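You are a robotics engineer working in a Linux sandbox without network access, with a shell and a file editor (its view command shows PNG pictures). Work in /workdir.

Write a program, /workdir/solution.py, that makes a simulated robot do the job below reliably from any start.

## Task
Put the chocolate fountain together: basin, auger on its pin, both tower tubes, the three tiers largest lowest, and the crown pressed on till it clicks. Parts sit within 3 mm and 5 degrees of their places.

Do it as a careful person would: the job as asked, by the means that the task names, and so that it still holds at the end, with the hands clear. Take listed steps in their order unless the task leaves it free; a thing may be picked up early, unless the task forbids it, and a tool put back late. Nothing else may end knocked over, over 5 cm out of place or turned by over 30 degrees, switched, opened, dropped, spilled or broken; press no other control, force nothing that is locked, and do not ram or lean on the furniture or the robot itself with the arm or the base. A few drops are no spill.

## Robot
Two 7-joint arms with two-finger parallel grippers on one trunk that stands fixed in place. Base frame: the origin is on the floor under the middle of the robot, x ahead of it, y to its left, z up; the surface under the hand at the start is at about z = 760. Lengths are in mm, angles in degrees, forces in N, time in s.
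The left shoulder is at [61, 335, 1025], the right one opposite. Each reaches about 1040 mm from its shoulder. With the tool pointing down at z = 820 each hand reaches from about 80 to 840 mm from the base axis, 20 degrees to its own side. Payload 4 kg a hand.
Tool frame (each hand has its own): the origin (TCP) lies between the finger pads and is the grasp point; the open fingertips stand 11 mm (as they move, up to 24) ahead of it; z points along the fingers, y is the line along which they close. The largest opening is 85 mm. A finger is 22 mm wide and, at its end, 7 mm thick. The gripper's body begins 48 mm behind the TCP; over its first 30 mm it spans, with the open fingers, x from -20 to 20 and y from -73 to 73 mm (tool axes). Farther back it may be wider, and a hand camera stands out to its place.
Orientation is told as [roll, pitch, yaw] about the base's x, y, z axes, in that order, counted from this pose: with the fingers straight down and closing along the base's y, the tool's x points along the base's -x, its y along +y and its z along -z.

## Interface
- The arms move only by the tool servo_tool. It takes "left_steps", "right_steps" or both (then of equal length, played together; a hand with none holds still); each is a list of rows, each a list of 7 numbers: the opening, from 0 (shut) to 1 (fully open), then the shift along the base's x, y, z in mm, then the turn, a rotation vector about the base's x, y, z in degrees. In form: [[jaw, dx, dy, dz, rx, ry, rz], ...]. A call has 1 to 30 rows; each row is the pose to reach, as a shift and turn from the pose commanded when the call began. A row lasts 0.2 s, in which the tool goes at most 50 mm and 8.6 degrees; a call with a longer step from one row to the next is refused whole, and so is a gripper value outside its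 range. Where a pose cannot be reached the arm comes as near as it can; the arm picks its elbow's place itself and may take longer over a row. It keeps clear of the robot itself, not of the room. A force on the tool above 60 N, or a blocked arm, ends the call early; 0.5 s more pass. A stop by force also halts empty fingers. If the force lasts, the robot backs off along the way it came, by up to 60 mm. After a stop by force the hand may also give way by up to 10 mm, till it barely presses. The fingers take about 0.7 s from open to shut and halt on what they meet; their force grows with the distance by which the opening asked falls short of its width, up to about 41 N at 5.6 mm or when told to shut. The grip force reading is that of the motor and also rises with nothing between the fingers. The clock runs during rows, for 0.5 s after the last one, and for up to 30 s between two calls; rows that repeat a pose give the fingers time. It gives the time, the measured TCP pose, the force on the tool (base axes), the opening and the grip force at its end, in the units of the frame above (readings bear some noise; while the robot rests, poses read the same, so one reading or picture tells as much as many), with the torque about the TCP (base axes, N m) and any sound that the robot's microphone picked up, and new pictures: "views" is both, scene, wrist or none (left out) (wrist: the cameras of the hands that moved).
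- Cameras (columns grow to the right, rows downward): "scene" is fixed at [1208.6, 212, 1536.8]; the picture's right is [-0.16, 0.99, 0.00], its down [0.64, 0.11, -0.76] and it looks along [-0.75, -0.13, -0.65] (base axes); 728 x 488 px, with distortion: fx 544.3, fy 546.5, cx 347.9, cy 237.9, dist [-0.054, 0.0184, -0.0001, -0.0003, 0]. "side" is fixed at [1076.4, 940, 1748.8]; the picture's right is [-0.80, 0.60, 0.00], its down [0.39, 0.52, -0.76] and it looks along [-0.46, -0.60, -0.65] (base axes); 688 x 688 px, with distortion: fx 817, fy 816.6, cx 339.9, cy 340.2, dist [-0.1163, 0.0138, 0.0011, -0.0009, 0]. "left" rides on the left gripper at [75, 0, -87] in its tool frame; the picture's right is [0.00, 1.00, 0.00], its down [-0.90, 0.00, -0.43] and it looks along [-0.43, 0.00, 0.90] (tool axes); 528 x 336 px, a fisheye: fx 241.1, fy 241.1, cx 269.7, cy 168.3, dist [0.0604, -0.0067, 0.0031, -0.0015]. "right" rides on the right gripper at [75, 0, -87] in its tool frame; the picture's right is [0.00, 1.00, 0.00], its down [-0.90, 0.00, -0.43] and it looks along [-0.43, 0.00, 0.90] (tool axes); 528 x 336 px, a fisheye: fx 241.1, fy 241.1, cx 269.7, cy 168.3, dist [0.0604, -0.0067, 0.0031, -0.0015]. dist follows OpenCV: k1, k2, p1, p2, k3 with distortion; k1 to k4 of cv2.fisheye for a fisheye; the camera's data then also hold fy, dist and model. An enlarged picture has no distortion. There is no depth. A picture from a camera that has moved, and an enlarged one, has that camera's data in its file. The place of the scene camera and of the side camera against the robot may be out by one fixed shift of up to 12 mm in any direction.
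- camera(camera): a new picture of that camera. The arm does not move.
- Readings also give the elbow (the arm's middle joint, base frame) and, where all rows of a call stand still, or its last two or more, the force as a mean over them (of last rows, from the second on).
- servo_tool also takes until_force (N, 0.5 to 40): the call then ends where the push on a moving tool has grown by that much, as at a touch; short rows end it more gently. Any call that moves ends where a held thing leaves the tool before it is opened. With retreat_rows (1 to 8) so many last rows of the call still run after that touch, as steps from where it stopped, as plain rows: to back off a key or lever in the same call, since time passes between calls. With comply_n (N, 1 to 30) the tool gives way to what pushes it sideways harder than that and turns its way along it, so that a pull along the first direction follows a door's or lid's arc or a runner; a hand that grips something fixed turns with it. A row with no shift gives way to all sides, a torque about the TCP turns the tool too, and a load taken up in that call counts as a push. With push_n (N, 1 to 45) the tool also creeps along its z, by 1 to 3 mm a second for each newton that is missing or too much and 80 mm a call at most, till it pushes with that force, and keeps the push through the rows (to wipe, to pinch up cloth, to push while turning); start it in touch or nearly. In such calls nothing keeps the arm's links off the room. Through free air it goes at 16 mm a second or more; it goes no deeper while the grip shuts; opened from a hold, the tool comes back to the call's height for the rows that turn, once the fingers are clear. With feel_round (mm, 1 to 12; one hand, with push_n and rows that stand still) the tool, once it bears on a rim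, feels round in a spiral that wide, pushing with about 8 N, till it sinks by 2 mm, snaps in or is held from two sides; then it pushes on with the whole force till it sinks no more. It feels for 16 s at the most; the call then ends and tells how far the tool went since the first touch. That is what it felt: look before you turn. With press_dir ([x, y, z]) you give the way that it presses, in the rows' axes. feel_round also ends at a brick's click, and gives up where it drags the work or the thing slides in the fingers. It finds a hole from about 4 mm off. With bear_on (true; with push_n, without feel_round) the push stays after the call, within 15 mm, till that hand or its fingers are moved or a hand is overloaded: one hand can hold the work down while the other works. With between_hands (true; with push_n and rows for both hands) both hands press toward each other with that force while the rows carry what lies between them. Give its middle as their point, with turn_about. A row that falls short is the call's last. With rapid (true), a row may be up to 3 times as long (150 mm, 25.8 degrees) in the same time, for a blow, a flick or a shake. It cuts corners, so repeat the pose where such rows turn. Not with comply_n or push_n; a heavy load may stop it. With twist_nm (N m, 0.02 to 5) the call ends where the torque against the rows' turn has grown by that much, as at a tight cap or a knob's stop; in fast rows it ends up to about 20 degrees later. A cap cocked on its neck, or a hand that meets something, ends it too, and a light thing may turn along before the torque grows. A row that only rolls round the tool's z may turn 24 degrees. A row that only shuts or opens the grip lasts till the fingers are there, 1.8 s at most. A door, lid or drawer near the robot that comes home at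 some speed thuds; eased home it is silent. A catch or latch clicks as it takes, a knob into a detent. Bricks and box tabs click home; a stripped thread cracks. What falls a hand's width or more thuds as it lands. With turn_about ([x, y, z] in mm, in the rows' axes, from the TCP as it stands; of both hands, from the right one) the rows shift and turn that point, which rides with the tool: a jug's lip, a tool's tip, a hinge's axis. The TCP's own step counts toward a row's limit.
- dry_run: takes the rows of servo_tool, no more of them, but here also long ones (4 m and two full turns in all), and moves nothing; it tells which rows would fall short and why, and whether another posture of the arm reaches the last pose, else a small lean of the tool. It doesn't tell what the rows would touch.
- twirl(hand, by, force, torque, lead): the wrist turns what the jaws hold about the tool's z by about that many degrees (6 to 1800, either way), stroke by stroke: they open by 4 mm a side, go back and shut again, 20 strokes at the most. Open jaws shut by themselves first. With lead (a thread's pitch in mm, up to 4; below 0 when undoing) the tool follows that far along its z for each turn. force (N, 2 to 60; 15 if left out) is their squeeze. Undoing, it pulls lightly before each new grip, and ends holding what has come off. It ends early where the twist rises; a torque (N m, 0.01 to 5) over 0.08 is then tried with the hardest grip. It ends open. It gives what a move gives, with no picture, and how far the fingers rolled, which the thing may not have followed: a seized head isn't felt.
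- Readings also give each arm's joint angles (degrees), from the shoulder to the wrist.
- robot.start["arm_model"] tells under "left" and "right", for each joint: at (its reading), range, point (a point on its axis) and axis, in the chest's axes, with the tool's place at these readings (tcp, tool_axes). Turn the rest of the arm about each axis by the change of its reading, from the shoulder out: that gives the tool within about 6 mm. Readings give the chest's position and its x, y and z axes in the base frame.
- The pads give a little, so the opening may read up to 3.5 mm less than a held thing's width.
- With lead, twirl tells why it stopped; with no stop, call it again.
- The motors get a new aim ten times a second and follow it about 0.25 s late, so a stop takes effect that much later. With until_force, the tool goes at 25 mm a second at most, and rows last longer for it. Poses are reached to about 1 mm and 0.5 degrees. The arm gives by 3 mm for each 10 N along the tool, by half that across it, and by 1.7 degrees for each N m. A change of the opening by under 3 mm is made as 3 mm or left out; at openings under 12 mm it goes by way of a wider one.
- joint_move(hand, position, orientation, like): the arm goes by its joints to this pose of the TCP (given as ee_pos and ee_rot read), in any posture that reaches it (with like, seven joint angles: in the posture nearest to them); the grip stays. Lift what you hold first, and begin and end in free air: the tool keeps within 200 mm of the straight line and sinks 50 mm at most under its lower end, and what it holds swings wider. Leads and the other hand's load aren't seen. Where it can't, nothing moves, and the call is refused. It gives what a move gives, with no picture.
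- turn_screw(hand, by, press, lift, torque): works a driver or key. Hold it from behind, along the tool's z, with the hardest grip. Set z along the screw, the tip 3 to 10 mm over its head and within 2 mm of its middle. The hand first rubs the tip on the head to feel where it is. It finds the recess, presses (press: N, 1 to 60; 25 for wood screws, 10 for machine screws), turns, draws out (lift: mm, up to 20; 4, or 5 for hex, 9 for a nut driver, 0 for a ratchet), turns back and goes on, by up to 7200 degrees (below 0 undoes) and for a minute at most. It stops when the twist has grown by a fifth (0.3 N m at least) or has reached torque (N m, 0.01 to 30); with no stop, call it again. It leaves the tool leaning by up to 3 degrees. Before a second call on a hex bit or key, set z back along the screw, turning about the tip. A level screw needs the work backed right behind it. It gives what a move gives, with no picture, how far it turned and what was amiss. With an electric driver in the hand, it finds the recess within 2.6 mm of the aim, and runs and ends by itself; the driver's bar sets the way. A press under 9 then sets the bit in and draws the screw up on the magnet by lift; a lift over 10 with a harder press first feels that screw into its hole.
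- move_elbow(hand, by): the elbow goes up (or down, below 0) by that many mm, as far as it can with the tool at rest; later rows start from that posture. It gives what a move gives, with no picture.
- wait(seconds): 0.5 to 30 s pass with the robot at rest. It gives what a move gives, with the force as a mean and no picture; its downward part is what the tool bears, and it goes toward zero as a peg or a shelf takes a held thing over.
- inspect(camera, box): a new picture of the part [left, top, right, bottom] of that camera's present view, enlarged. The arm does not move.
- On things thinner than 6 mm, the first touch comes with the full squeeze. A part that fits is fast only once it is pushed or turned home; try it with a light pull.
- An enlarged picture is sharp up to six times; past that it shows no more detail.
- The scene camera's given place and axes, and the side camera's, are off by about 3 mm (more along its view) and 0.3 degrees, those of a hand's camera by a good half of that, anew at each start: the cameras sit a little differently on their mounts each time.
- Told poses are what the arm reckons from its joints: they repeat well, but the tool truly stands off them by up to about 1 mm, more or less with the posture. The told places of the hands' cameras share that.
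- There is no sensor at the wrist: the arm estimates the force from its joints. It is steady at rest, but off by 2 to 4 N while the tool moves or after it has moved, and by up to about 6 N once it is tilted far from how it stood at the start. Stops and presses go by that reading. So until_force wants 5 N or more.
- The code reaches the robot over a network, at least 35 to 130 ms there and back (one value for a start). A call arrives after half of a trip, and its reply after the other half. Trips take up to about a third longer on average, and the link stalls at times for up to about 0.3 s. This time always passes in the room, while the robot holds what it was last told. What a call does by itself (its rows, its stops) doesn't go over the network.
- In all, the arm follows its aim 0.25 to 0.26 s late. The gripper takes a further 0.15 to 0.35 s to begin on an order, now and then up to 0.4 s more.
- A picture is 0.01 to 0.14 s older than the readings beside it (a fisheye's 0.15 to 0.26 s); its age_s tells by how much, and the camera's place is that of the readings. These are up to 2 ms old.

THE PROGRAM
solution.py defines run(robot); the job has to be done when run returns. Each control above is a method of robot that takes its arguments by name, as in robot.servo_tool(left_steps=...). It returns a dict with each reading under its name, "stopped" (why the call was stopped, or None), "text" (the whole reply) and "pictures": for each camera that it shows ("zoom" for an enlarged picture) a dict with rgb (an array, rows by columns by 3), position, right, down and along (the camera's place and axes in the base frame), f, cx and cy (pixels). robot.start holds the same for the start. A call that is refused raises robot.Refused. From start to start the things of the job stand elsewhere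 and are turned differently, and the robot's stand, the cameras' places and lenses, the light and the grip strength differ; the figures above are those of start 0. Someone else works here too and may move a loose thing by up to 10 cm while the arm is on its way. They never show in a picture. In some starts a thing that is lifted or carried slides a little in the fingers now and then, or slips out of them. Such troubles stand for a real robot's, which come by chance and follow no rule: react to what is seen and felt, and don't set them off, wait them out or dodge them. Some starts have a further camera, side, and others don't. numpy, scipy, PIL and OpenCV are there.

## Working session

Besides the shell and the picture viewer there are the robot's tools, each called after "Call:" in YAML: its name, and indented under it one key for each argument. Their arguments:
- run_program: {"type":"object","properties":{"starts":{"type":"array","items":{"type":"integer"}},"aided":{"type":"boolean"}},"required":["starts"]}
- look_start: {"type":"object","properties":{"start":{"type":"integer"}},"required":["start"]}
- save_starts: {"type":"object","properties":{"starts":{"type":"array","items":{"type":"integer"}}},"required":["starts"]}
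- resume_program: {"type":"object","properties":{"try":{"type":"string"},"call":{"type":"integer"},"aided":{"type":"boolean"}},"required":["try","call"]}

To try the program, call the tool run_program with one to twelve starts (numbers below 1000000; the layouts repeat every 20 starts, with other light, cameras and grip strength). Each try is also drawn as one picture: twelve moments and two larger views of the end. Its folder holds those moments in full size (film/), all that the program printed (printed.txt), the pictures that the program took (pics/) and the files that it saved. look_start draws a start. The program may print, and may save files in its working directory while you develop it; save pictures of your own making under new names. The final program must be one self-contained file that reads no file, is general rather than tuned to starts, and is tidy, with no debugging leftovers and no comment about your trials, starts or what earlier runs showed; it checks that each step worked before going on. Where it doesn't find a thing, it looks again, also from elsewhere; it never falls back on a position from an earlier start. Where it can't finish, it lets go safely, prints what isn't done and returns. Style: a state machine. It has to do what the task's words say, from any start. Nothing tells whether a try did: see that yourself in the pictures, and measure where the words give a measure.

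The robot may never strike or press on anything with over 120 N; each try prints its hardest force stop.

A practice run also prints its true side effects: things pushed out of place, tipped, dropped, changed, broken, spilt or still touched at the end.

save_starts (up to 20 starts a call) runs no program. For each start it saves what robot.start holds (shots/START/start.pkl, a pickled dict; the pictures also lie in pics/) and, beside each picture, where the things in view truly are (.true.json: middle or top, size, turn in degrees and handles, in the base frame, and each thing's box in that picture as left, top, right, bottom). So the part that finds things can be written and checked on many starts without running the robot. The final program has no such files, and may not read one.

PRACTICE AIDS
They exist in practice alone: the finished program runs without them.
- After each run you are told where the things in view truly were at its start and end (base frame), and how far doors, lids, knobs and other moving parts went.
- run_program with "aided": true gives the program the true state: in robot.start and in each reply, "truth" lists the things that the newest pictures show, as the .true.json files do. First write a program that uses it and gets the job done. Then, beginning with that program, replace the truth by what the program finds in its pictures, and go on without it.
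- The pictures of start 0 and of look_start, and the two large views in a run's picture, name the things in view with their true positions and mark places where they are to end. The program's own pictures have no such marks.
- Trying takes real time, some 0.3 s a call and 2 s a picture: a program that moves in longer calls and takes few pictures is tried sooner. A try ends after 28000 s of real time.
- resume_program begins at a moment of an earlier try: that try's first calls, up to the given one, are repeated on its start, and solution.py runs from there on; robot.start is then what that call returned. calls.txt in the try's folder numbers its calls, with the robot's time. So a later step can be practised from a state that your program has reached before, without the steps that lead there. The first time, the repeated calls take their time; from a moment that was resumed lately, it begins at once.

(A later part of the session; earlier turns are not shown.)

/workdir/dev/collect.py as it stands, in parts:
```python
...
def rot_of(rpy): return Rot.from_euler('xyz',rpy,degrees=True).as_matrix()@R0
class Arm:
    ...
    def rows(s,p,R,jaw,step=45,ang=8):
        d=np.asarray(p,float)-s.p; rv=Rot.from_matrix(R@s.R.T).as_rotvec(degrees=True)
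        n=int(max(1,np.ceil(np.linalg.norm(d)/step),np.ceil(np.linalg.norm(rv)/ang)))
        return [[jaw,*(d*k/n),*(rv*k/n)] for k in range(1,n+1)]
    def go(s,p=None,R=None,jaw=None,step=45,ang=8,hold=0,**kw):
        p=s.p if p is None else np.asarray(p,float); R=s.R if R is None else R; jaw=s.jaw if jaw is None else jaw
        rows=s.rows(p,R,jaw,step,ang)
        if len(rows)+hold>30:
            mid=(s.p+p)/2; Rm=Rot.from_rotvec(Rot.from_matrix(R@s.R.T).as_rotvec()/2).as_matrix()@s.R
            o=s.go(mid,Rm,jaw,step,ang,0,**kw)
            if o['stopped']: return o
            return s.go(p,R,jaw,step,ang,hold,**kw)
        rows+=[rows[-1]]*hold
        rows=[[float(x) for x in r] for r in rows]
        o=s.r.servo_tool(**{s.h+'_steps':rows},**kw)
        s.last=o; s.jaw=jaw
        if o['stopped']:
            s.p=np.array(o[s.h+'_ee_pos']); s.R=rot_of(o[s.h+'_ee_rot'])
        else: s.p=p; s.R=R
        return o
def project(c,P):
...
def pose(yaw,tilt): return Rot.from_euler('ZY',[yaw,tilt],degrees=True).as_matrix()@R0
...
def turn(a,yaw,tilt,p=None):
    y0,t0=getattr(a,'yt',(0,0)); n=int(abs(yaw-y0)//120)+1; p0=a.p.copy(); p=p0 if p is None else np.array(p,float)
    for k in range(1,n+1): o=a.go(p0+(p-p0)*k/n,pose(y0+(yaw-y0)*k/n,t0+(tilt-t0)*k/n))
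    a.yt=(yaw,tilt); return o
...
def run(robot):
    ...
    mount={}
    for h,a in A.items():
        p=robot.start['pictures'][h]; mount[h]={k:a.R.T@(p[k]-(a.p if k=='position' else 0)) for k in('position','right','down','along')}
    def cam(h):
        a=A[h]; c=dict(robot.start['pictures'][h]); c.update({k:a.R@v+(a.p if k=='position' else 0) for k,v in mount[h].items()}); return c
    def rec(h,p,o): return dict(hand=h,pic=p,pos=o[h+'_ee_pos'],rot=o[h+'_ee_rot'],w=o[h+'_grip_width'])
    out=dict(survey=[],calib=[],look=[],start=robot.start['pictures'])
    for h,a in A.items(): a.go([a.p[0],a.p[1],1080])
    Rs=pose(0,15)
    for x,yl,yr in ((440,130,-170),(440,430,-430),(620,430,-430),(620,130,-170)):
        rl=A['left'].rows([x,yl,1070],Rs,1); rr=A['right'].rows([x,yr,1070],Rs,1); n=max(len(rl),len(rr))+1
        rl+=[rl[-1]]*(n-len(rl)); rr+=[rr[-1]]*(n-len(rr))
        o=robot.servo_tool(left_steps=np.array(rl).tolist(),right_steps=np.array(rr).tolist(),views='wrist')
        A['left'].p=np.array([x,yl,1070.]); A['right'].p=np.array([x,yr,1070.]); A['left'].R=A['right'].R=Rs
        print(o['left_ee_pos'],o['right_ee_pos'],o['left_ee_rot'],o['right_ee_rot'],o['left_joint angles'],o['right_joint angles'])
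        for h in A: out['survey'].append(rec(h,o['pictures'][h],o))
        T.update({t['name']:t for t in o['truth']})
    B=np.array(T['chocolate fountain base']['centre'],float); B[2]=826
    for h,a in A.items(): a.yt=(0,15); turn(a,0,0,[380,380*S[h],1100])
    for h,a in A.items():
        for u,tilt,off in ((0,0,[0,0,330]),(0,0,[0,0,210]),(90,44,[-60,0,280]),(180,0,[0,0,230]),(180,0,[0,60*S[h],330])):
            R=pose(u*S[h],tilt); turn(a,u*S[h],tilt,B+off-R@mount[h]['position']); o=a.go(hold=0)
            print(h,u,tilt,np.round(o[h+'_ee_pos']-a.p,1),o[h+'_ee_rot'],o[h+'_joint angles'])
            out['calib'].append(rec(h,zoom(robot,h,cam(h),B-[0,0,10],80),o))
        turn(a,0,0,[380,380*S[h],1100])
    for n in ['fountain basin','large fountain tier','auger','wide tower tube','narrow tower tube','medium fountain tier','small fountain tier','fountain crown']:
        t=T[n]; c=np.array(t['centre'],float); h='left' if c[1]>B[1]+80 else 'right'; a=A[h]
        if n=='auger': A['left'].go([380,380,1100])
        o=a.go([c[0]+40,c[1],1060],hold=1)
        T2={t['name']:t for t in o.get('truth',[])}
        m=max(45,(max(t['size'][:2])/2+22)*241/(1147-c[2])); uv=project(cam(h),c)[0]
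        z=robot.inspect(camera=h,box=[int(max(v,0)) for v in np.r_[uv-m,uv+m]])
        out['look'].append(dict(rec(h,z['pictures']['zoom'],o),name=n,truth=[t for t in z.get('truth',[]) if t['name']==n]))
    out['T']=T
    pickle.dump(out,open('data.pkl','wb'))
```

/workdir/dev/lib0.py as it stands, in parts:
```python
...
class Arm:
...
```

View /workdir/dev/e1.png

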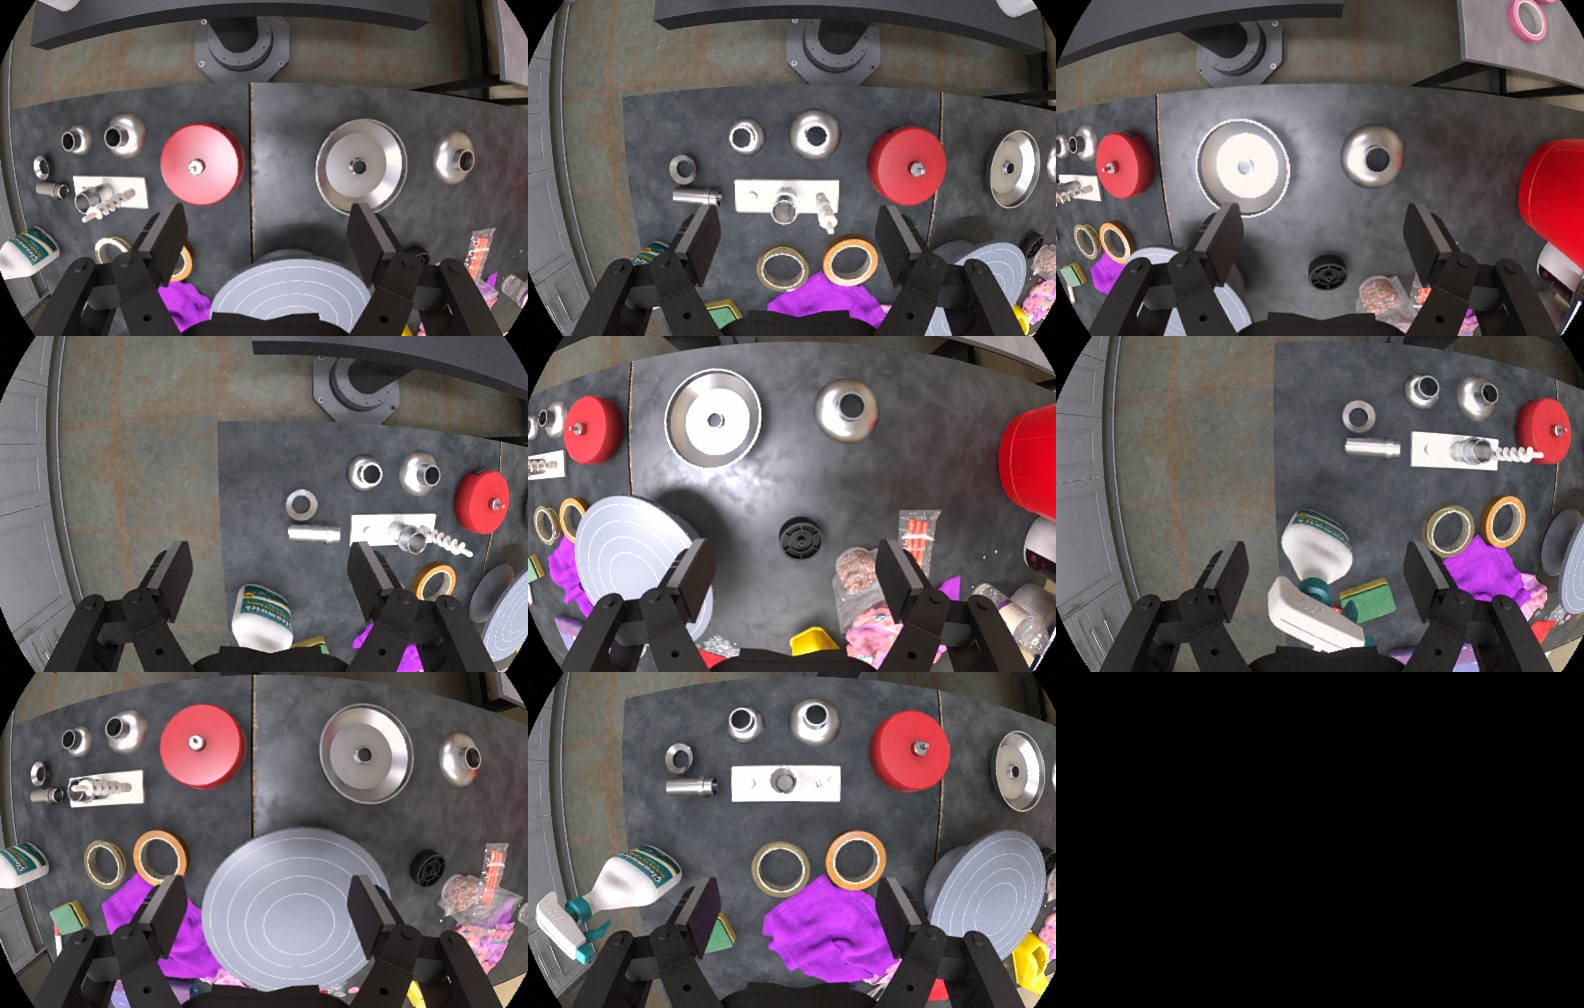

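View /workdir/dev/e2.png

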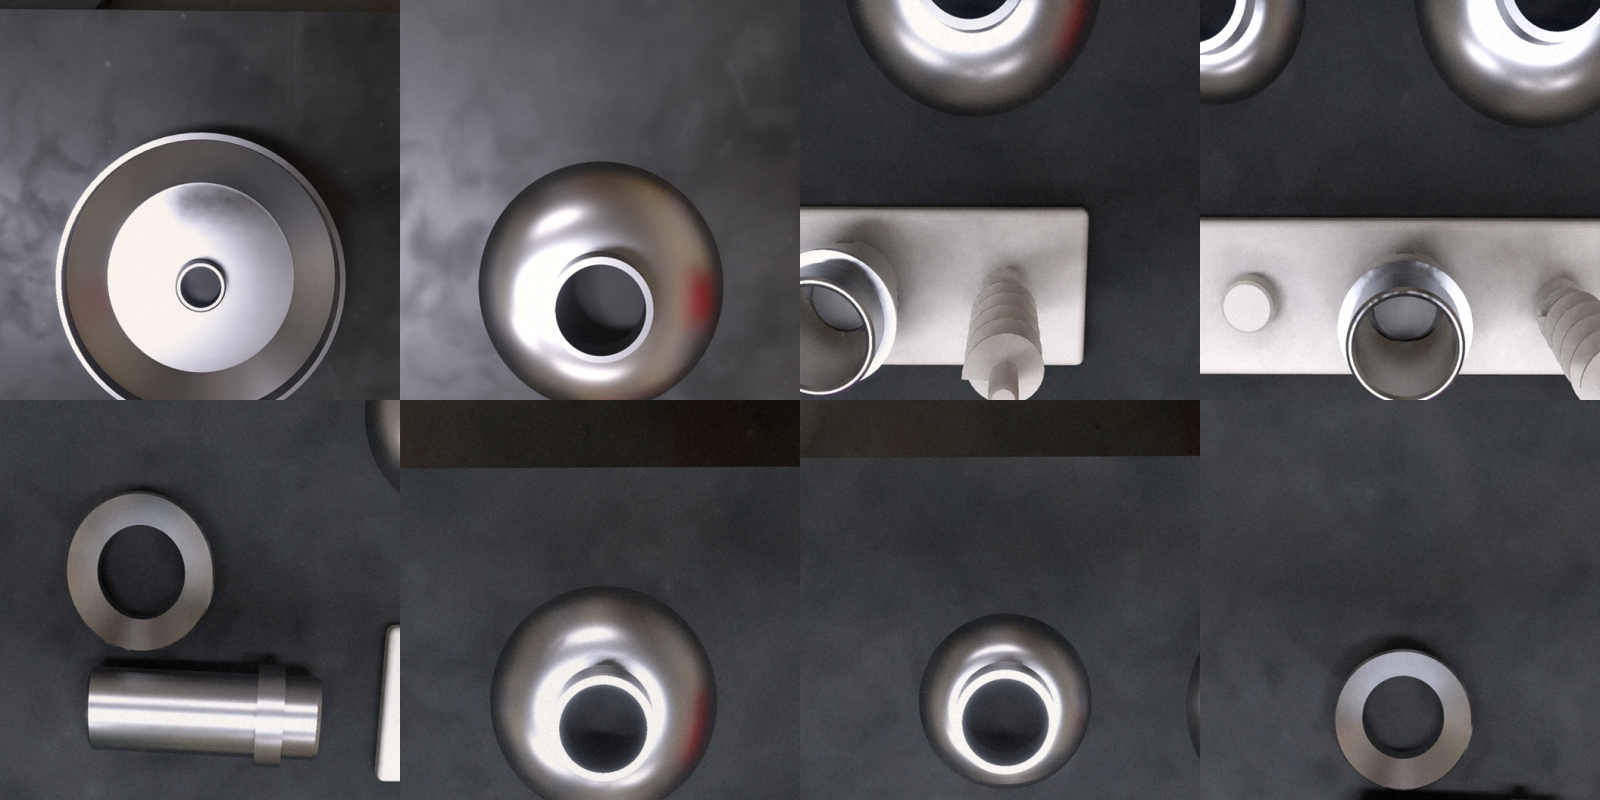

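```bash
cd /workdir; python3 - <<'E'
s=open('dev/collect.py').read()
s=s.replace("""        if o['stopped']:
            s.p=np.array(o[s.h+'_ee_pos']); s.R=rot_of(o[s.h+'_ee_rot'])
        else: s.p=p; s.R=R
""","""        s.p=np.array(o[s.h+'_ee_pos']); s.R=rot_of(o[s.h+'_ee_rot'])
""")
i=s.index("    Rs=pose(0,15)"); j=s.index("    B=np.array(T['choc")
s=s[:i]+"""    for x,yl,yr,u in ((350,130,-170,0),(350,430,-430,30),(580,430,-430,15),(580,130,-170,0),(580,130,-170,90),(580,130,-170,180),(580,430,-430,180)):
        rl=A['left'].rows([x,yl,1070],pose(u,0),1); rr=A['right'].rows([x,yr,1070],pose(-u,0),1); n=max(len(rl),len(rr))+1
        rl+=[rl[-1]]*(n-len(rl)); rr+=[rr[-1]]*(n-len(rr))
        o=robot.servo_tool(left_steps=np.array(rl).tolist(),right_steps=np.array(rr).tolist(),views='none' if u==90 else 'wrist')
        for h,a in A.items(): a.p=np.array(o[h+'_ee_pos']); a.R=rot_of(o[h+'_ee_rot'])
        if u==90: continue
        if max(abs(A['left'].p-[x,yl,1070]))>3 or max(abs(A['right'].p-[x,yr,1070]))>3: print('short',x,yl,u,A['left'].p,A['right'].p)
        for h in A: out['survey'].append(rec(h,o['pictures'][h],o))
        T.update({t['name']:t for t in o['truth']})
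"""+s[j:]
s=s.replace("a.yt=(0,15); turn(a,0,0,[380,380*S[h],1100])","a.yt=(180*S[h],0); a.go([380,380*S[h],1100])")
s=s.replace("((0,0,[0,0,330]),(0,0,[0,0,210]),(90,44,[-60,0,280]),(180,0,[0,0,230]),(180,0,[0,60*S[h],330]))","((180,0,[0,60*S[h],330]),(180,0,[0,0,220]),(90,44,[-60,0,280]),(0,0,[0,0,210]),(0,0,[0,0,330]))")
s=s.replace("            print(h,u,tilt,np.round(o[h+'_ee_pos']-a.p,1),o[h+'_ee_rot'],o[h+'_joint angles'])\n","")
i=s.index("        o=a.go([c[0]+40,c[1],1060],hold=1)"); j=s.index("    out['T']=T")
s=s[:i]+"""        for dx in ((55,) if n in('fountain basin','medium fountain tier','large fountain tier','fountain crown') else (55,-40)):
            o=a.go([min(c[0]+dx,660),c[1],1060],hold=1)
            m=max(45,(max(t['size'][:2])/2+22)*241/(1147-c[2]),t['tilt'] and 52); uv=project(cam(h),c+[0,0,20*(n=='auger')])[0]
            z=robot.inspect(camera=h,box=[int(max(v,0)) for v in np.r_[uv-m,uv+m]])
            out['look'].append(dict(rec(h,z['pictures']['zoom'],o),name=n,truth=[t for t in z.get('truth',[]) if t['name']==n]))
"""+s[j:]
open('solution.py','w').write(s)
E
python3 -m py_compile solution.py && cp solution.py dev/collect.py
```

```text
(no output)
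```

Call:
run_program:
  starts: [21,24,26,28,30,31,34,35,36,38]
  aided: true

```text
start 21: the program ran to its end; ended at 83 s after 68 calls; force stops 0; side effects: none; picture: runs/009_start21/film.png
truly, at the start (base frame, mm): fountain basin middle [505.0, 246.0, 778.0], turned 161.0 degrees; auger middle [558.0, -128.0, 842.0], turned -86.0 degrees; wide tower tube middle [540.0, -230.0, 810.0], turned 61.0 degrees; large fountain tier middle [476.0, 472.0, 779.0], turned -66.0 degrees; narrow tower tube middle [595.0, -323.0, 804.0], turned -159.0 degrees; medium fountain tier middle [454.0, -127.0, 780.0], turned -89.0 degrees; small fountain tier middle [437.0, -251.0, 777.0], turned 144.0 degrees; fountain crown middle [463.0, -429.0, 771.0], turned 31.0 degrees; chocolate fountain base middle [505.0, 20.0, 802.0], turned -90.0 degrees; turntable plate middle [762.0, 170.0, 871.0], turned to -0.0 degrees (shut 0.0, open 360.0); spray bottle trigger middle [728.0, -408.0, 985.0], turned to -0.0 degrees (shut 0.0, open 20.0); cake turntable middle [762.0, 170.0, 807.0], turned 90.0 degrees; brown tape roll middle [695.0, -70.0, 772.0], turned 110.0 degrees; drying stand middle [562.0, -188.0, 773.0], turned -86.0 degrees; spray bottle middle [710.0, -440.0, 895.0], turned -120.0 degrees; clear tape roll middle [710.0, -200.0, 772.0], turned 110.0 degrees
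truly, at the end (base frame, mm): fountain basin middle [505.0, 246.0, 778.0], turned 161.0 degrees; auger middle [558.0, -128.0, 842.0], turned -86.0 degrees; wide tower tube middle [540.0, -230.0, 810.0], turned 61.0 degrees; large fountain tier middle [476.0, 472.0, 779.0], turned -66.0 degrees; narrow tower tube middle [595.0, -323.0, 804.0], turned -159.0 degrees; medium fountain tier middle [454.0, -127.0, 780.0], turned -89.0 degrees; small fountain tier middle [437.0, -251.0, 777.0], turned 144.0 degrees; fountain crown middle [463.0, -429.0, 771.0], turned 31.0 degrees; spray bottle trigger middle [728.0, -408.0, 985.0], turned to -0.0 degrees (shut 0.0, open 20.0); spray bottle middle [710.0, -440.0, 895.0], turned -120.0 degrees; drying stand middle [562.0, -188.0, 773.0], turned -86.0 degrees; clear tape roll middle [710.0, -200.0, 772.0], turned 110.0 degrees; sponge middle [850.0, -350.0, 776.0]
truly, parts that move: turntable plate turns from 0 (shut) to 360 (open) degrees: -0 at the start, -0 to -0 on the way, -0 at the end; spray bottle trigger turns from 0 (shut) to 20 (open) degrees: -0 at the start, -0 to -0 on the way, -0 at the end

start 24: the program ran to its end; ended at 89 s after 68 calls; force stops 0; side effects: none; picture: runs/009_start24/film.png
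truly, at the start (base frame, mm): fountain basin middle [463.0, 289.0, 778.0], turned -77.0 degrees; auger middle [514.0, -131.0, 842.0], turned -90.0 degrees; wide tower tube middle [514.0, -191.0, 810.0], turned -90.0 degrees; large fountain tier middle [446.0, 514.0, 779.0], turned 20.0 degrees; narrow tower tube middle [514.0, -353.0, 777.0], turned 178.0 degrees; medium fountain tier middle [406.0, -141.0, 780.0], turned -85.0 degrees; small fountain tier middle [409.0, -261.0, 777.0], turned 25.0 degrees; fountain crown middle [463.0, -376.0, 771.0], turned -67.0 degrees; spray bottle trigger middle [678.0, -408.0, 985.0], turned to -0.0 degrees (shut 0.0, open 20.0); chocolate fountain base middle [455.0, 20.0, 802.0], turned -90.0 degrees; spray bottle middle [660.0, -440.0, 895.0], turned -120.0 degrees; turntable plate middle [712.0, 170.0, 871.0], turned to -0.0 degrees (shut 0.0, open 360.0); drying stand middle [514.0, -191.0, 773.0], turned -90.0 degrees; brown tape roll middle [645.0, -70.0, 772.0], turned 110.0 degrees; cake turntable middle [712.0, 170.0, 807.0], turned 90.0 degrees; clear tape roll middle [660.0, -200.0, 772.0], turned 110.0 degrees
truly, at the end (base frame, mm): fountain basin middle [463.0, 289.0, 778.0], turned -77.0 degrees; auger middle [514.0, -131.0, 842.0], turned -90.0 degrees; wide tower tube middle [514.0, -191.0, 810.0], turned -90.0 degrees; large fountain tier middle [446.0, 514.0, 779.0], turned 20.0 degrees; narrow tower tube middle [514.0, -353.0, 777.0], turned 178.0 degrees; medium fountain tier middle [406.0, -141.0, 780.0], turned -85.0 degrees; small fountain tier middle [409.0, -261.0, 777.0], turned 25.0 degrees; fountain crown middle [463.0, -376.0, 771.0], turned -67.0 degrees; spray bottle trigger middle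 [678.0, -408.0, 985.0], turned to -0.0 degrees (shut 0.0, open 20.0); spray bottle middle [660.0, -440.0, 895.0], turned -120.0 degrees; drying stand middle [514.0, -191.0, 773.0], turned -90.0 degrees; clear tape roll middle [660.0, -200.0, 772.0], turned 110.0 degrees; sponge middle [800.0, -350.0, 776.0]; tape hub middle [665.0, 435.0, 781.0], turned 120.0 degrees; brown tape roll middle [645.0, -70.0, 772.0], turned 110.0 degrees
truly, parts that move: spray bottle trigger turns from 0 (shut) to 20 (open) degrees: -0 at the start, -0 to -0 on the way, -0 at the end; turntable plate turns from 0 (shut) to 360 (open) degrees: -0 at the start, -0 to -0 on the way, -0 at the end

start 26: the program ran to its end; ended at 84 s after 68 calls; force stops 0; side effects: none; picture: runs/009_start26/film.png
truly, at the start (base frame, mm): fountain basin middle [468.0, 212.0, 778.0], turned -179.0 degrees; auger middle [476.0, -154.0, 842.0], turned -94.0 degrees; wide tower tube middle [471.0, -214.0, 810.0], turned -94.0 degrees; large fountain tier middle [428.0, 404.0, 779.0], turned -102.0 degrees; narrow tower tube middle [481.0, -297.0, 816.0], turned -58.0 degrees; medium fountain tier middle [360.0, -130.0, 780.0], turned -90.0 degrees; small fountain tier middle [349.0, -244.0, 777.0], turned -121.0 degrees; fountain crown middle [423.0, -382.0, 771.0], turned 91.0 degrees; spray bottle trigger middle [628.0, -408.0, 985.0], turned to -0.0 degrees (shut 0.0, open 20.0); spray bottle middle [610.0, -440.0, 895.0], turned -120.0 degrees; chocolate fountain base middle [405.0, 20.0, 802.0], turned -90.0 degrees; drying stand middle [471.0, -214.0, 773.0], turned -94.0 degrees; clear tape roll middle [610.0, -200.0, 772.0], turned 110.0 degrees; turntable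 plate middle [662.0, 170.0, 871.0], turned to -0.0 degrees (shut 0.0, open 360.0); brown tape roll middle [595.0, -70.0, 772.0], turned 110.0 degrees; sponge middle [750.0, -350.0, 776.0]
truly, at the end (base frame, mm): fountain basin middle [468.0, 212.0, 778.0], turned -179.0 degrees; auger middle [476.0, -154.0, 842.0], turned -94.0 degrees; wide tower tube middle [471.0, -214.0, 810.0], turned -94.0 degrees; large fountain tier middle [428.0, 404.0, 779.0], turned -102.0 degrees; narrow tower tube middle [481.0, -297.0, 816.0], turned -58.0 degrees; medium fountain tier middle [360.0, -130.0, 780.0], turned -90.0 degrees; small fountain tier middle [349.0, -244.0, 777.0], turned -121.0 degrees; fountain crown middle [423.0, -382.0, 771.0], turned 91.0 degrees; spray bottle trigger middle [628.0, -408.0, 985.0], turned to -0.0 degrees (shut 0.0, open 20.0); spray bottle middle [610.0, -440.0, 895.0], turned -120.0 degrees; drying stand middle [471.0, -214.0, 773.0], turned -94.0 degrees; clear tape roll middle [610.0, -200.0, 772.0], turned 110.0 degrees; sponge middle [750.0, -350.0, 776.0]; tape hub middle [615.0, 435.0, 781.0], turned 120.0 degrees; turntable plate middle [662.0, 170.0, 871.0], turned to -0.0 degrees (shut 0.0, open 360.0); sprinkles pouch middle [673.0, 537.0, 835.0], turned 128.0 degrees
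truly, parts that move: spray bottle trigger turns from 0 (shut) to 20 (open) degrees: -0 at the start, -0 to -0 on the way, -0 at the end; turntable plate turns from 0 (shut) to 360 (open) degrees: -0 at the start, -0 to -0 on the way, -0 at the end

start 28: the program ran to its end; ended at 93 s after 68 calls; force stops 0; side effects: none; picture: runs/009_start28/film.png
truly, at the start (base frame, mm): fountain basin middle [361.0, 305.0, 778.0], turned -12.0 degrees; auger middle [416.0, -72.0, 842.0], turned -95.0 degrees; wide tower tube middle [411.0, -132.0, 810.0], turned -95.0 degrees; large fountain tier middle [320.0, 512.0, 779.0], turned 64.0 degrees; narrow tower tube middle [268.0, -380.0, 804.0], turned 70.0 degrees; medium fountain tier middle [299.0, -95.0, 780.0], turned -93.0 degrees; small fountain tier middle [305.0, -195.0, 777.0], turned -90.0 degrees; fountain crown middle [381.0, -331.0, 771.0], turned 91.0 degrees; spray bottle trigger middle [578.0, -358.0, 985.0], turned to -0.0 degrees (shut 0.0, open 20.0); spray bottle middle [560.0, -390.0, 895.0], turned -120.0 degrees; turntable plate middle [612.0, 220.0, 871.0], turned to -0.0 degrees (shut 0.0, open 360.0); chocolate fountain base middle [355.0, 70.0, 802.0], turned -90.0 degrees; cake turntable middle [612.0, 220.0, 807.0], turned 90.0 degrees; brown tape roll middle [545.0, -20.0, 772.0], turned 110.0 degrees; drying stand middle [411.0, -132.0, 773.0], turned -95.0 degrees; clear tape roll middle [560.0, -150.0, 772.0], turned 110.0 degrees
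truly, at the end (base frame, mm): fountain basin middle [361.0, 305.0, 778.0], turned -12.0 degrees; auger middle [416.0, -72.0, 842.0], turned -95.0 degrees; wide tower tube middle [411.0, -132.0, 810.0], turned -95.0 degrees; large fountain tier middle [320.0, 512.0, 779.0], turned 64.0 degrees; narrow tower tube middle [268.0, -380.0, 804.0], turned 70.0 degrees; medium fountain tier middle [299.0, -95.0, 780.0], turned -93.0 degrees; small fountain tier middle [305.0, -195.0, 777.0], turned -90.0 degrees; fountain crown middle [381.0, -331.0, 771.0], turned 91.0 degrees; spray bottle trigger middle [578.0, -358.0, 985.0], turned to -0.0 degrees (shut 0.0, open 20.0); spray bottle middle [560.0, -390.0, 895.0], turned -120.0 degrees; drying stand middle [411.0, -132.0, 773.0], turned -95.0 degrees; clear tape roll middle [560.0, -150.0, 772.0], turned 110.0 degrees; turntable plate middle [612.0, 220.0, 871.0], turned to -0.0 degrees (shut 0.0, open 360.0); tape hub middle [565.0, 485.0, 781.0], turned 120.0 degrees; sponge middle [700.0, -300.0, 776.0]; sprinkles pouch middle [623.0, 587.0, 835.0], turned 128.0 degrees
truly, parts that move: spray bottle trigger turns from 0 (shut) to 20 (open) degrees: -0 at the start, -0 to -0 on the way, -0 at the end; turntable plate turns from 0 (shut) to 360 (open) degrees: -0 at the start, -0 to -0 on the way, -0 at the end

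start 30: the program ran to its end; ended at 86 s after 68 calls; force stops 0; side effects: none; picture: runs/009_start30/film.png
truly, at the start (base frame, mm): fountain basin middle [478.0, 162.0, 778.0], turned -170.0 degrees; auger middle [552.0, -176.0, 842.0], turned -90.0 degrees; wide tower tube middle [537.0, -400.0, 798.0], turned -140.0 degrees; large fountain tier middle [563.0, 366.0, 779.0], turned 151.0 degrees; narrow tower tube middle [660.0, -343.0, 777.0], turned -109.0 degrees; medium fountain tier middle [438.0, -182.0, 780.0], turned -93.0 degrees; small fountain tier middle [436.0, -313.0, 777.0], turned -93.0 degrees; fountain crown middle [458.0, -489.0, 771.0], turned -111.0 degrees; spray bottle trigger middle [729.0, -458.0, 985.0], turned to -0.0 degrees (shut 0.0, open 20.0); drying stand middle [553.0, -236.0, 773.0], turned -90.0 degrees; chocolate fountain base middle [505.0, -30.0, 802.0], turned -90.0 degrees; spray bottle middle [710.0, -490.0, 895.0], turned -120.0 degrees; clear tape roll middle [710.0, -250.0, 772.0], turned 110.0 degrees
truly, at the end (base frame, mm): fountain basin middle [478.0, 162.0, 778.0], turned -170.0 degrees; auger middle [552.0, -176.0, 842.0], turned -90.0 degrees; wide tower tube middle [537.0, -400.0, 798.0], turned -140.0 degrees; large fountain tier middle [563.0, 366.0, 779.0], turned 151.0 degrees; narrow tower tube middle [660.0, -343.0, 777.0], turned -109.0 degrees; medium fountain tier middle [438.0, -182.0, 780.0], turned -93.0 degrees; small fountain tier middle [436.0, -313.0, 777.0], turned -93.0 degrees; fountain crown middle [458.0, -489.0, 771.0], turned -111.0 degrees; spray bottle trigger middle [729.0, -458.0, 985.0], turned to -0.0 degrees (shut 0.0, open 20.0); spray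 bottle middle [710.0, -490.0, 895.0], turned -120.0 degrees; drying stand middle [553.0, -236.0, 773.0], turned -90.0 degrees; clear tape roll middle [710.0, -250.0, 772.0], turned 110.0 degrees
truly, parts that move: spray bottle trigger turns from 0 (shut) to 20 (open) degrees: -0 at the start, -0 to -0 on the way, -0 at the end; turntable plate turns from 0 (shut) to 360 (open) degrees: -0 at the start, -0 to -0 on the way, -0 at the end

start 31: the program ran to its end; ended at 89 s after 68 calls; force stops 0; side effects: none; picture: runs/009_start31/film.png
truly, at the start (base frame, mm): fountain basin middle [578.0, 325.0, 778.0], turned -97.0 degrees; auger middle [618.0, -49.0, 842.0], turned -91.0 degrees; wide tower tube middle [617.0, -109.0, 810.0], turned -91.0 degrees; large fountain tier middle [574.0, 530.0, 779.0], turned 103.0 degrees; narrow tower tube middle [616.0, -169.0, 816.0], turned -91.0 degrees; medium fountain tier middle [602.0, -352.0, 780.0], turned -161.0 degrees; small fountain tier middle [531.0, -197.0, 777.0], turned -93.0 degrees; fountain crown middle [479.0, -312.0, 771.0], turned 49.0 degrees; chocolate fountain base middle [555.0, 70.0, 802.0], turned -90.0 degrees; drying stand middle [617.0, -109.0, 773.0], turned -91.0 degrees; spray bottle trigger middle [778.0, -358.0, 985.0], turned to -0.0 degrees (shut 0.0, open 20.0); turntable plate middle [812.0, 220.0, 871.0], turned to -0.0 degrees (shut 0.0, open 360.0); clear tape roll middle [760.0, -150.0, 772.0], turned 110.0 degrees; brown tape roll middle [745.0, -20.0, 772.0], turned 110.0 degrees
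truly, at the end (base frame, mm): fountain basin middle [578.0, 325.0, 778.0], turned -97.0 degrees; auger middle [618.0, -49.0, 842.0], turned -91.0 degrees; wide tower tube middle [617.0, -109.0, 810.0], turned -91.0 degrees; large fountain tier middle [574.0, 530.0, 779.0], turned 103.0 degrees; narrow tower tube middle [616.0, -169.0, 816.0], turned -91.0 degrees; medium fountain tier middle [602.0, -352.0, 780.0], turned -161.0 degrees; small fountain tier middle [531.0, -197.0, 777.0], turned -93.0 degrees; fountain crown middle [479.0, -312.0, 771.0], turned 49.0 degrees; spray bottle trigger middle [778.0, -358.0, 985.0], turned to -0.0 degrees (shut 0.0, open 20.0); spray bottle middle [760.0, -390.0, 895.0], turned -120.0 degrees; drying stand middle [617.0, -109.0, 773.0], turned -91.0 degrees; clear tape roll middle [760.0, -150.0, 772.0], turned 110.0 degrees
truly, parts that move: spray bottle trigger turns from 0 (shut) to 20 (open) degrees: -0 at the start, -0 to -0 on the way, -0 at the end; turntable plate turns from 0 (shut) to 360 (open) degrees: -0 at the start, -0 to -0 on the way, -0 at the end

start 34: the program ran to its end; ended at 84 s after 68 calls; force stops 0; side effects: none; picture: runs/009_start34/film.png
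truly, at the start (base frame, mm): fountain basin middle [525.0, 182.0, 778.0], turned -77.0 degrees; auger middle [550.0, -269.0, 842.0], turned -85.0 degrees; wide tower tube middle [620.0, -35.0, 798.0], turned 80.0 degrees; large fountain tier middle [517.0, 417.0, 779.0], turned 78.0 degrees; narrow tower tube middle [424.0, -512.0, 804.0], turned 106.0 degrees; medium fountain tier middle [427.0, -221.0, 780.0], turned -89.0 degrees; small fountain tier middle [466.0, -336.0, 777.0], turned -89.0 degrees; fountain crown middle [537.0, -519.0, 771.0], turned 8.0 degrees; chocolate fountain base middle [505.0, -80.0, 802.0], turned -90.0 degrees; spray bottle trigger middle [729.0, -508.0, 985.0], turned to -0.0 degrees (shut 0.0, open 20.0); drying stand middle [556.0, -328.0, 773.0], turned -85.0 degrees; spray bottle middle [710.0, -540.0, 895.0], turned -120.0 degrees; clear tape roll middle [710.0, -300.0, 772.0], turned 110.0 degrees; turntable plate middle [762.0, 70.0, 871.0], turned to -0.0 degrees (shut 0.0, open 360.0)
truly, at the end (base frame, mm): fountain basin middle [525.0, 182.0, 778.0], turned -77.0 degrees; auger middle [550.0, -269.0, 842.0], turned -85.0 degrees; wide tower tube middle [620.0, -35.0, 798.0], turned 80.0 degrees; large fountain tier middle [517.0, 417.0, 779.0], turned 78.0 degrees; narrow tower tube middle [424.0, -512.0, 804.0], turned 106.0 degrees; medium fountain tier middle [427.0, -221.0, 780.0], turned -89.0 degrees; small fountain tier middle [466.0, -336.0, 777.0], turned -89.0 degrees; fountain crown middle [537.0, -519.0, 771.0], turned 8.0 degrees; spray bottle trigger middle [729.0, -508.0, 985.0], turned to -0.0 degrees (shut 0.0, open 20.0); spray bottle middle [710.0, -540.0, 895.0], turned -120.0 degrees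; drying stand middle [556.0, -328.0, 773.0], turned -85.0 degrees; clear tape roll middle [710.0, -300.0, 772.0], turned 110.0 degrees; sponge middle [850.0, -450.0, 776.0]; marker pen middle [930.0, -530.0, 769.0], turned 160.0 degrees
truly, parts that move: spray bottle trigger turns from 0 (shut) to 20 (open) degrees: -0 at the start, -0 to -0 on the way, -0 at the end; turntable plate turns from 0 (shut) to 360 (open) degrees: -0 at the start, -0 to -0 on the way, -0 at the end
short 580 430 180 [ 579.9  146.1 1070.6] [ 577.6 -174.3 1068.9]

start 35: the program ran to its end; ended at 92 s after 68 calls; force stops 0; side effects: none; picture: runs/009_start35/film.png
truly, at the start (base frame, mm): fountain basin middle [462.0, 241.0, 778.0], turned 1.0 degrees; auger middle [478.0, -98.0, 842.0], turned -96.0 degrees; wide tower tube middle [475.0, -312.0, 798.0], turned -157.0 degrees; large fountain tier middle [426.0, 446.0, 779.0], turned -105.0 degrees; narrow tower tube middle [567.0, -225.0, 777.0], turned 79.0 degrees; medium fountain tier middle [353.0, -83.0, 780.0], turned -90.0 degrees; small fountain tier middle [356.0, -248.0, 777.0], turned -76.0 degrees; fountain crown middle [379.0, -387.0, 771.0], turned 137.0 degrees; spray bottle trigger middle [628.0, -358.0, 985.0], turned to -0.0 degrees (shut 0.0, open 20.0); spray bottle middle [610.0, -390.0, 895.0], turned -120.0 degrees; chocolate fountain base middle [405.0, 70.0, 802.0], turned -90.0 degrees; drying stand middle [472.0, -158.0, 773.0], turned -96.0 degrees; turntable plate middle [662.0, 220.0, 871.0], turned to -0.0 degrees (shut 0.0, open 360.0); clear tape roll middle [610.0, -150.0, 772.0], turned 110.0 degrees; brown tape roll middle [595.0, -20.0, 772.0], turned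 110.0 degrees; cake turntable middle [662.0, 220.0, 807.0], turned 90.0 degrees
truly, at the end (base frame, mm): fountain basin middle [462.0, 241.0, 778.0], turned 1.0 degrees; auger middle [478.0, -98.0, 842.0], turned -96.0 degrees; wide tower tube middle [475.0, -312.0, 798.0], turned -157.0 degrees; large fountain tier middle [426.0, 446.0, 779.0], turned -105.0 degrees; narrow tower tube middle [567.0, -225.0, 777.0], turned 79.0 degrees; medium fountain tier middle [353.0, -83.0, 780.0], turned -90.0 degrees; small fountain tier middle [356.0, -248.0, 777.0], turned -76.0 degrees; fountain crown middle [379.0, -387.0, 771.0], turned 137.0 degrees; spray bottle trigger middle [628.0, -358.0, 985.0], turned to -0.0 degrees (shut 0.0, open 20.0); spray bottle middle [610.0, -390.0, 895.0], turned -120.0 degrees; drying stand middle [472.0, -158.0, 773.0], turned -96.0 degrees; turntable plate middle [662.0, 220.0, 871.0], turned to -0.0 degrees (shut 0.0, open 360.0); tape hub middle [615.0, 485.0, 781.0], turned 120.0 degrees; clear tape roll middle [610.0, -150.0, 772.0], turned 110.0 degrees; sponge middle [750.0, -300.0, 776.0]; chocolate fountain base middle [405.0, 70.0, 802.0], turned -90.0 degrees
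truly, parts that move: spray bottle trigger turns from 0 (shut) to 20 (open) degrees: -0 at the start, -0 to -0 on the way, -0 at the end; turntable plate turns from 0 (shut) to 360 (open) degrees: -0 at the start, -0 to -0 on the way, -0 at the end

start 36: the program ran to its end; ended at 90 s after 68 calls; force stops 0; side effects: none; picture: runs/009_start36/film.png
truly, at the start (base frame, mm): fountain basin middle [511.0, 278.0, 778.0], turned 163.0 degrees; auger middle [577.0, -90.0, 842.0], turned -91.0 degrees; wide tower tube middle [626.0, -286.0, 782.0], turned 26.0 degrees; large fountain tier middle [499.0, 510.0, 779.0], turned -71.0 degrees; narrow tower tube middle [424.0, -347.0, 804.0], turned -23.0 degrees; medium fountain tier middle [445.0, -85.0, 780.0], turned -98.0 degrees; small fountain tier middle [439.0, -229.0, 777.0], turned -100.0 degrees; fountain crown middle [536.0, -383.0, 771.0], turned 90.0 degrees; spray bottle trigger middle [728.0, -358.0, 985.0], turned to -0.0 degrees (shut 0.0, open 20.0); chocolate fountain base middle [505.0, 70.0, 802.0], turned -90.0 degrees; spray bottle middle [710.0, -390.0, 895.0], turned -120.0 degrees; drying stand middle [575.0, -150.0, 773.0], turned -91.0 degrees; turntable plate middle [762.0, 220.0, 871.0], turned to -0.0 degrees (shut 0.0, open 360.0); brown tape roll middle [695.0, -20.0, 772.0], turned 110.0 degrees
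truly, at the end (base frame, mm): fountain basin middle [511.0, 278.0, 778.0], turned 163.0 degrees; auger middle [577.0, -90.0, 842.0], turned -91.0 degrees; wide tower tube middle [626.0, -286.0, 782.0], turned 26.0 degrees; large fountain tier middle [499.0, 510.0, 779.0], turned -71.0 degrees; narrow tower tube middle [424.0, -347.0, 804.0], turned -23.0 degrees; medium fountain tier middle [445.0, -85.0, 780.0], turned -98.0 degrees; small fountain tier middle [439.0, -229.0, 777.0], turned -100.0 degrees; fountain crown middle [536.0, -383.0, 771.0], turned 90.0 degrees; spray bottle trigger middle [728.0, -358.0, 985.0], turned to -0.0 degrees (shut 0.0, open 20.0); spray bottle middle [710.0, -390.0, 895.0], turned -120.0 degrees; drying stand middle [575.0, -150.0, 773.0], turned -91.0 degrees; clear tape roll middle [710.0, -150.0, 772.0], turned 110.0 degrees; sponge middle [850.0, -300.0, 776.0]; marker pen middle [930.0, -380.0, 769.0], turned 160.0 degrees
truly, parts that move: spray bottle trigger turns from 0 (shut) to 20 (open) degrees: -0 at the start, -0 to -0 on the way, -0 at the end; turntable plate turns from 0 (shut) to 360 (open) degrees: -0 at the start, -0 to -0 on the way, -0 at the end

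start 38: the program crashed; ended at 43 s after 30 calls; force stops 0; side effects: none; picture: runs/009_start38/film.png
truly, at the start (base frame, mm): fountain basin middle [365.0, 296.0, 778.0], turned -68.0 degrees; auger middle [420.0, -80.0, 842.0], turned -90.0 degrees; wide tower tube middle [453.0, -267.0, 798.0], turned 62.0 degrees; large fountain tier middle [338.0, 498.0, 779.0], turned -178.0 degrees; narrow tower tube middle [394.0, -166.0, 816.0], turned -55.0 degrees; medium fountain tier middle [288.0, -78.0, 780.0], turned 11.0 degrees; small fountain tier middle [305.0, -197.0, 777.0], turned 92.0 degrees; fountain crown middle [328.0, -293.0, 771.0], turned -22.0 degrees; spray bottle trigger middle [578.0, -358.0, 985.0], turned to -0.0 degrees (shut 0.0, open 20.0); spray bottle middle [560.0, -390.0, 895.0], turned -120.0 degrees; turntable plate middle [612.0, 220.0, 871.0], turned to -0.0 degrees (shut 0.0, open 360.0); chocolate fountain base middle [355.0, 70.0, 802.0], turned -90.0 degrees; sponge middle [700.0, -300.0, 776.0]; clear tape roll middle [560.0, -150.0, 772.0], turned 110.0 degrees; brown tape roll middle [545.0, -20.0, 772.0], turned 110.0 degrees; drying stand middle [420.0, -140.0, 773.0], turned -90.0 degrees
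truly, at the end (base frame, mm): fountain basin middle [365.0, 296.0, 778.0], turned -68.0 degrees; auger middle [420.0, -80.0, 842.0], turned -90.0 degrees; wide tower tube middle [453.0, -267.0, 798.0], turned 62.0 degrees; large fountain tier middle [338.0, 498.0, 779.0], turned -178.0 degrees; narrow tower tube middle [394.0, -166.0, 816.0], turned -55.0 degrees; medium fountain tier middle [288.0, -78.0, 780.0], turned 11.0 degrees; small fountain tier middle [305.0, -197.0, 777.0], turned 92.0 degrees; fountain crown middle [328.0, -293.0, 771.0], turned -22.0 degrees; spray bottle trigger middle [578.0, -358.0, 985.0], turned to -0.0 degrees (shut 0.0, open 20.0); spray bottle middle [560.0, -390.0, 895.0], turned -120.0 degrees; drying stand middle [420.0, -140.0, 773.0], turned -90.0 degrees; turntable plate middle [612.0, 220.0, 871.0], turned to -0.0 degrees (shut 0.0, open 360.0); tape hub middle [565.0, 485.0, 781.0], turned 120.0 degrees; clear tape roll middle [560.0, -150.0, 772.0], turned 110.0 degrees; sprinkles pouch middle [623.0, 587.0, 835.0], turned 128.0 degrees; cake turntable middle [612.0, 220.0, 807.0], turned 90.0 degrees
truly, parts that move: spray bottle trigger turns from 0 (shut) to 20 (open) degrees: -0 at the start, -0 to -0 on the way, -0 at the end; turntable plate turns from 0 (shut) to 360 (open) degrees: -0 at the start, -0 to -0 on the way, -0 at the end
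short 580 430 180 [ 579.6  146.8 1069.9] [ 578.  -173.3 1068.2]
Traceback (most recent call last):
  File "solution.py", line 80, in run
    out['calib'].append(rec(h,zoom(robot,h,cam(h),B-[0,0,10],80),o))
                              ~~~~^^^^^^^^^^^^^^^^^^^^^^^^^^^^^^
  File "solution.py", line 48, in zoom
    return robot.inspect(camera=h,box=box)['pictures']['zoom']
           ~~~~~~~~~~~~~^^^^^^^^^^^^^^^^^^
Refused: -32 is not a number from 0 to 336
```

```bash
cd /workdir; head -12 runs/009_start38/calls.txt; ls runs/009_start38/film; cat dev/lib0.py > solution.py; sed -n '1,/^def run/p' dev/proto.py | head -n -1 >> solution.py; cat >> solution.py <<'E'
def run(robot):
    print(robot.start['text'])
    A={h:Arm(robot,h) for h in ('left','right')}
    rl=A['left'].rows([580,430,1070],pose(180,0),1); rr=A['right'].rows([580,-430,1070],pose(-180,0),1); n=max(len(rl),len(rr))+1
    rl+=[rl[-1]]*(n-len(rl)); rr+=[rr[-1]]*(n-len(rr))
    print(robot.dry_run(left_steps=np.array(rl).tolist(),right_steps=np.array(rr).tolist())['text'])
    o=robot.servo_tool(left_steps=np.array(rl).tolist(),right_steps=np.array(rr).tolist()); print(o['text'],o['stopped'])
E
python3 -m py_compile solution.py
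```

```text
1 1.3 s servo_tool
2 2.0 s servo_tool
3 4.0 s servo_tool
4 6.3 s servo_tool
5 8.4 s servo_tool
6 11.4 s servo_tool
7 12.7 s servo_tool
8 13.5 s servo_tool
9 14.3 s servo_tool
10 17.0 s servo_tool
11 19.0 s servo_tool
12 23.1 s servo_tool
00_0s.png
01_6s.png
02_6s.png
03_11s.png
04_17s.png
05_23s.png
06_23s.png
07_30s.png
08_36s.png
09_42s.png
10_42s.png
11_43s.png
```

Call:
resume_program:
  try: "009_start38"
  call: 8

```text
start 38: the program ran to its end; ended at 14 s after 2 calls; force stops 0; side effects: none; picture: runs/010_start38/film.png
truly, at the start (base frame, mm): fountain basin middle [365.0, 296.0, 778.0], turned -68.0 degrees; auger middle [420.0, -80.0, 842.0], turned -90.0 degrees; wide tower tube middle [453.0, -267.0, 798.0], turned 62.0 degrees; large fountain tier middle [338.0, 498.0, 779.0], turned -178.0 degrees; narrow tower tube middle [394.0, -166.0, 816.0], turned -55.0 degrees; medium fountain tier middle [288.0, -78.0, 780.0], turned 11.0 degrees; small fountain tier middle [305.0, -197.0, 777.0], turned 92.0 degrees; fountain crown middle [328.0, -293.0, 771.0], turned -22.0 degrees; spray bottle trigger middle [578.0, -358.0, 985.0], turned to -0.0 degrees (shut 0.0, open 20.0); spray bottle middle [560.0, -390.0, 895.0], turned -120.0 degrees; turntable plate middle [612.0, 220.0, 871.0], turned to -0.0 degrees (shut 0.0, open 360.0); chocolate fountain base middle [355.0, 70.0, 802.0], turned -90.0 degrees; sponge middle [700.0, -300.0, 776.0]; clear tape roll middle [560.0, -150.0, 772.0], turned 110.0 degrees; brown tape roll middle [545.0, -20.0, 772.0], turned 110.0 degrees; drying stand middle [420.0, -140.0, 773.0], turned -90.0 degrees
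truly, at the end (base frame, mm): fountain basin middle [365.0, 296.0, 778.0], turned -68.0 degrees; auger middle [420.0, -80.0, 842.0], turned -90.0 degrees; wide tower tube middle [453.0, -267.0, 798.0], turned 62.0 degrees; large fountain tier middle [338.0, 498.0, 779.0], turned -178.0 degrees; narrow tower tube middle [394.0, -166.0, 816.0], turned -55.0 degrees; medium fountain tier middle [288.0, -78.0, 780.0], turned 11.0 degrees; small fountain tier middle [305.0, -197.0, 777.0], turned 92.0 degrees; fountain crown middle [328.0, -293.0, 771.0], turned -22.0 degrees; spray bottle trigger middle [578.0, -358.0, 985.0], turned to -0.0 degrees (shut 0.0, open 20.0); turntable plate middle [612.0, 220.0, 871.0], turned to -0.0 degrees (shut 0.0, open 360.0); cake turntable middle [612.0, 220.0, 807.0], turned 90.0 degrees; clear tape roll middle [560.0, -150.0, 772.0], turned 110.0 degrees; spray bottle middle [560.0, -390.0, 895.0], turned -120.0 degrees; brown tape roll middle [545.0, -20.0, 772.0], turned 110.0 degrees; sponge middle [700.0, -300.0, 776.0]; drying stand middle [420.0, -140.0, 773.0], turned -90.0 degrees
truly, parts that move: spray bottle trigger turns from 0 (shut) to 20 (open) degrees: -0 at the start, -0 to -0 on the way, -0 at the end; turntable plate turns from 0 (shut) to 360 (open) degrees: -0 at the start, -0 to -0 on the way, -0 at the end
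time: 13.5
left_ee_pos: [580.0, 131.2, 1070.1]
left_ee_rot: [0.2, 0.2, 30.3]
left_force: [-0.3, -0.1, 1.0]
left_wrist_torque: [0.06, 0.01, -0.19]
left_grip_width: 85.2
left_finger_force: 0.0
left_joint angles: [20.0, 35.6, -1.8, 52.2, 1.0, 92.5, 128.3]
left_elbow: [292.2, 252.0, 1367.1]
right_ee_pos: [579.0, -170.5, 1069.3]
right_ee_rot: [0.0, -0.3, -17.0]
right_force: [1.1, -0.2, 0.6]
right_wrist_torque: [0.0, 0.21, 0.05]
right_grip_width: 85.2
right_finger_force: 0.0
right_joint angles: [47.6, 58.7, 105.6, 59.0, -68.4, 117.4, -175.8]
right_elbow: [314.0, -71.1, 1238.0]
right hand out of reach, approached as far as the arm can: row 1 (row 1: joint 6, 7 at its end (1 is at the shoulder); short by 1.0 mm and 7.0 degrees)
left joints allow a turn about the tool's z of: [50.0, -330.0]
right joints allow a turn about the tool's z of: [0.0, -360.0]
chest position: [-0.2, 0.1, 1025.0]
chest axes: [[1.0, 0.0, 0.0], [0.0, 1.0, 0.0], [0.0, 0.0, 1.0]]
right hand would fall short: row 1, 2, 3, 4, 5, 6, 7, 8, 9, 10, 11, 12, 13, 14, 15, 16, 17, 18, 19, 20, 21, 22 (row 1: joint 6, 7 at its end (1 is at the shoulder); short by 10.0 mm and 7.0 degrees; another posture of the arm reaches the last pose)
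time: 14.3
left_ee_pos: [580.0, 146.2, 1070.0]
left_ee_rot: [0.2, 0.2, 38.4]
left_force: [-0.3, 0.4, 1.2]
left_wrist_torque: [-0.11, 0.12, -0.03]
left_grip_width: 85.2
left_finger_force: 0.0
left_joint angles: [19.1, 34.5, -0.3, 54.0, 0.1, 91.7, 122.2]
left_elbow: [286.9, 256.9, 1371.0]
right_ee_pos: [577.9, -173.2, 1068.4]
right_ee_rot: [0.3, -0.7, -17.5]
right_force: [0.6, -0.5, 1.3]
right_wrist_torque: [0.1, 0.19, -0.05]
right_grip_width: 85.2
right_finger_force: 0.0
right_joint angles: [48.1, 58.7, 106.0, 60.5, -68.2, 116.8, -175.3]
right_elbow: [312.0, -68.9, 1238.1]
right hand out of reach, approached as far as the arm can: row 1 (row 1: joint 6, 7 at its end (1 is at the shoulder); short by 10.0 mm and 7.0 degrees)
left joints allow a turn about the tool's z of: [60.0, -330.0]
right joints allow a turn about the tool's z of: [0.0, -360.0]
chest position: [-0.2, 0.1, 1025.0]
chest axes: [[1.0, 0.0, 0.0], [0.0, 1.0, 0.0], [0.0, 0.0, 1.0]] None
```

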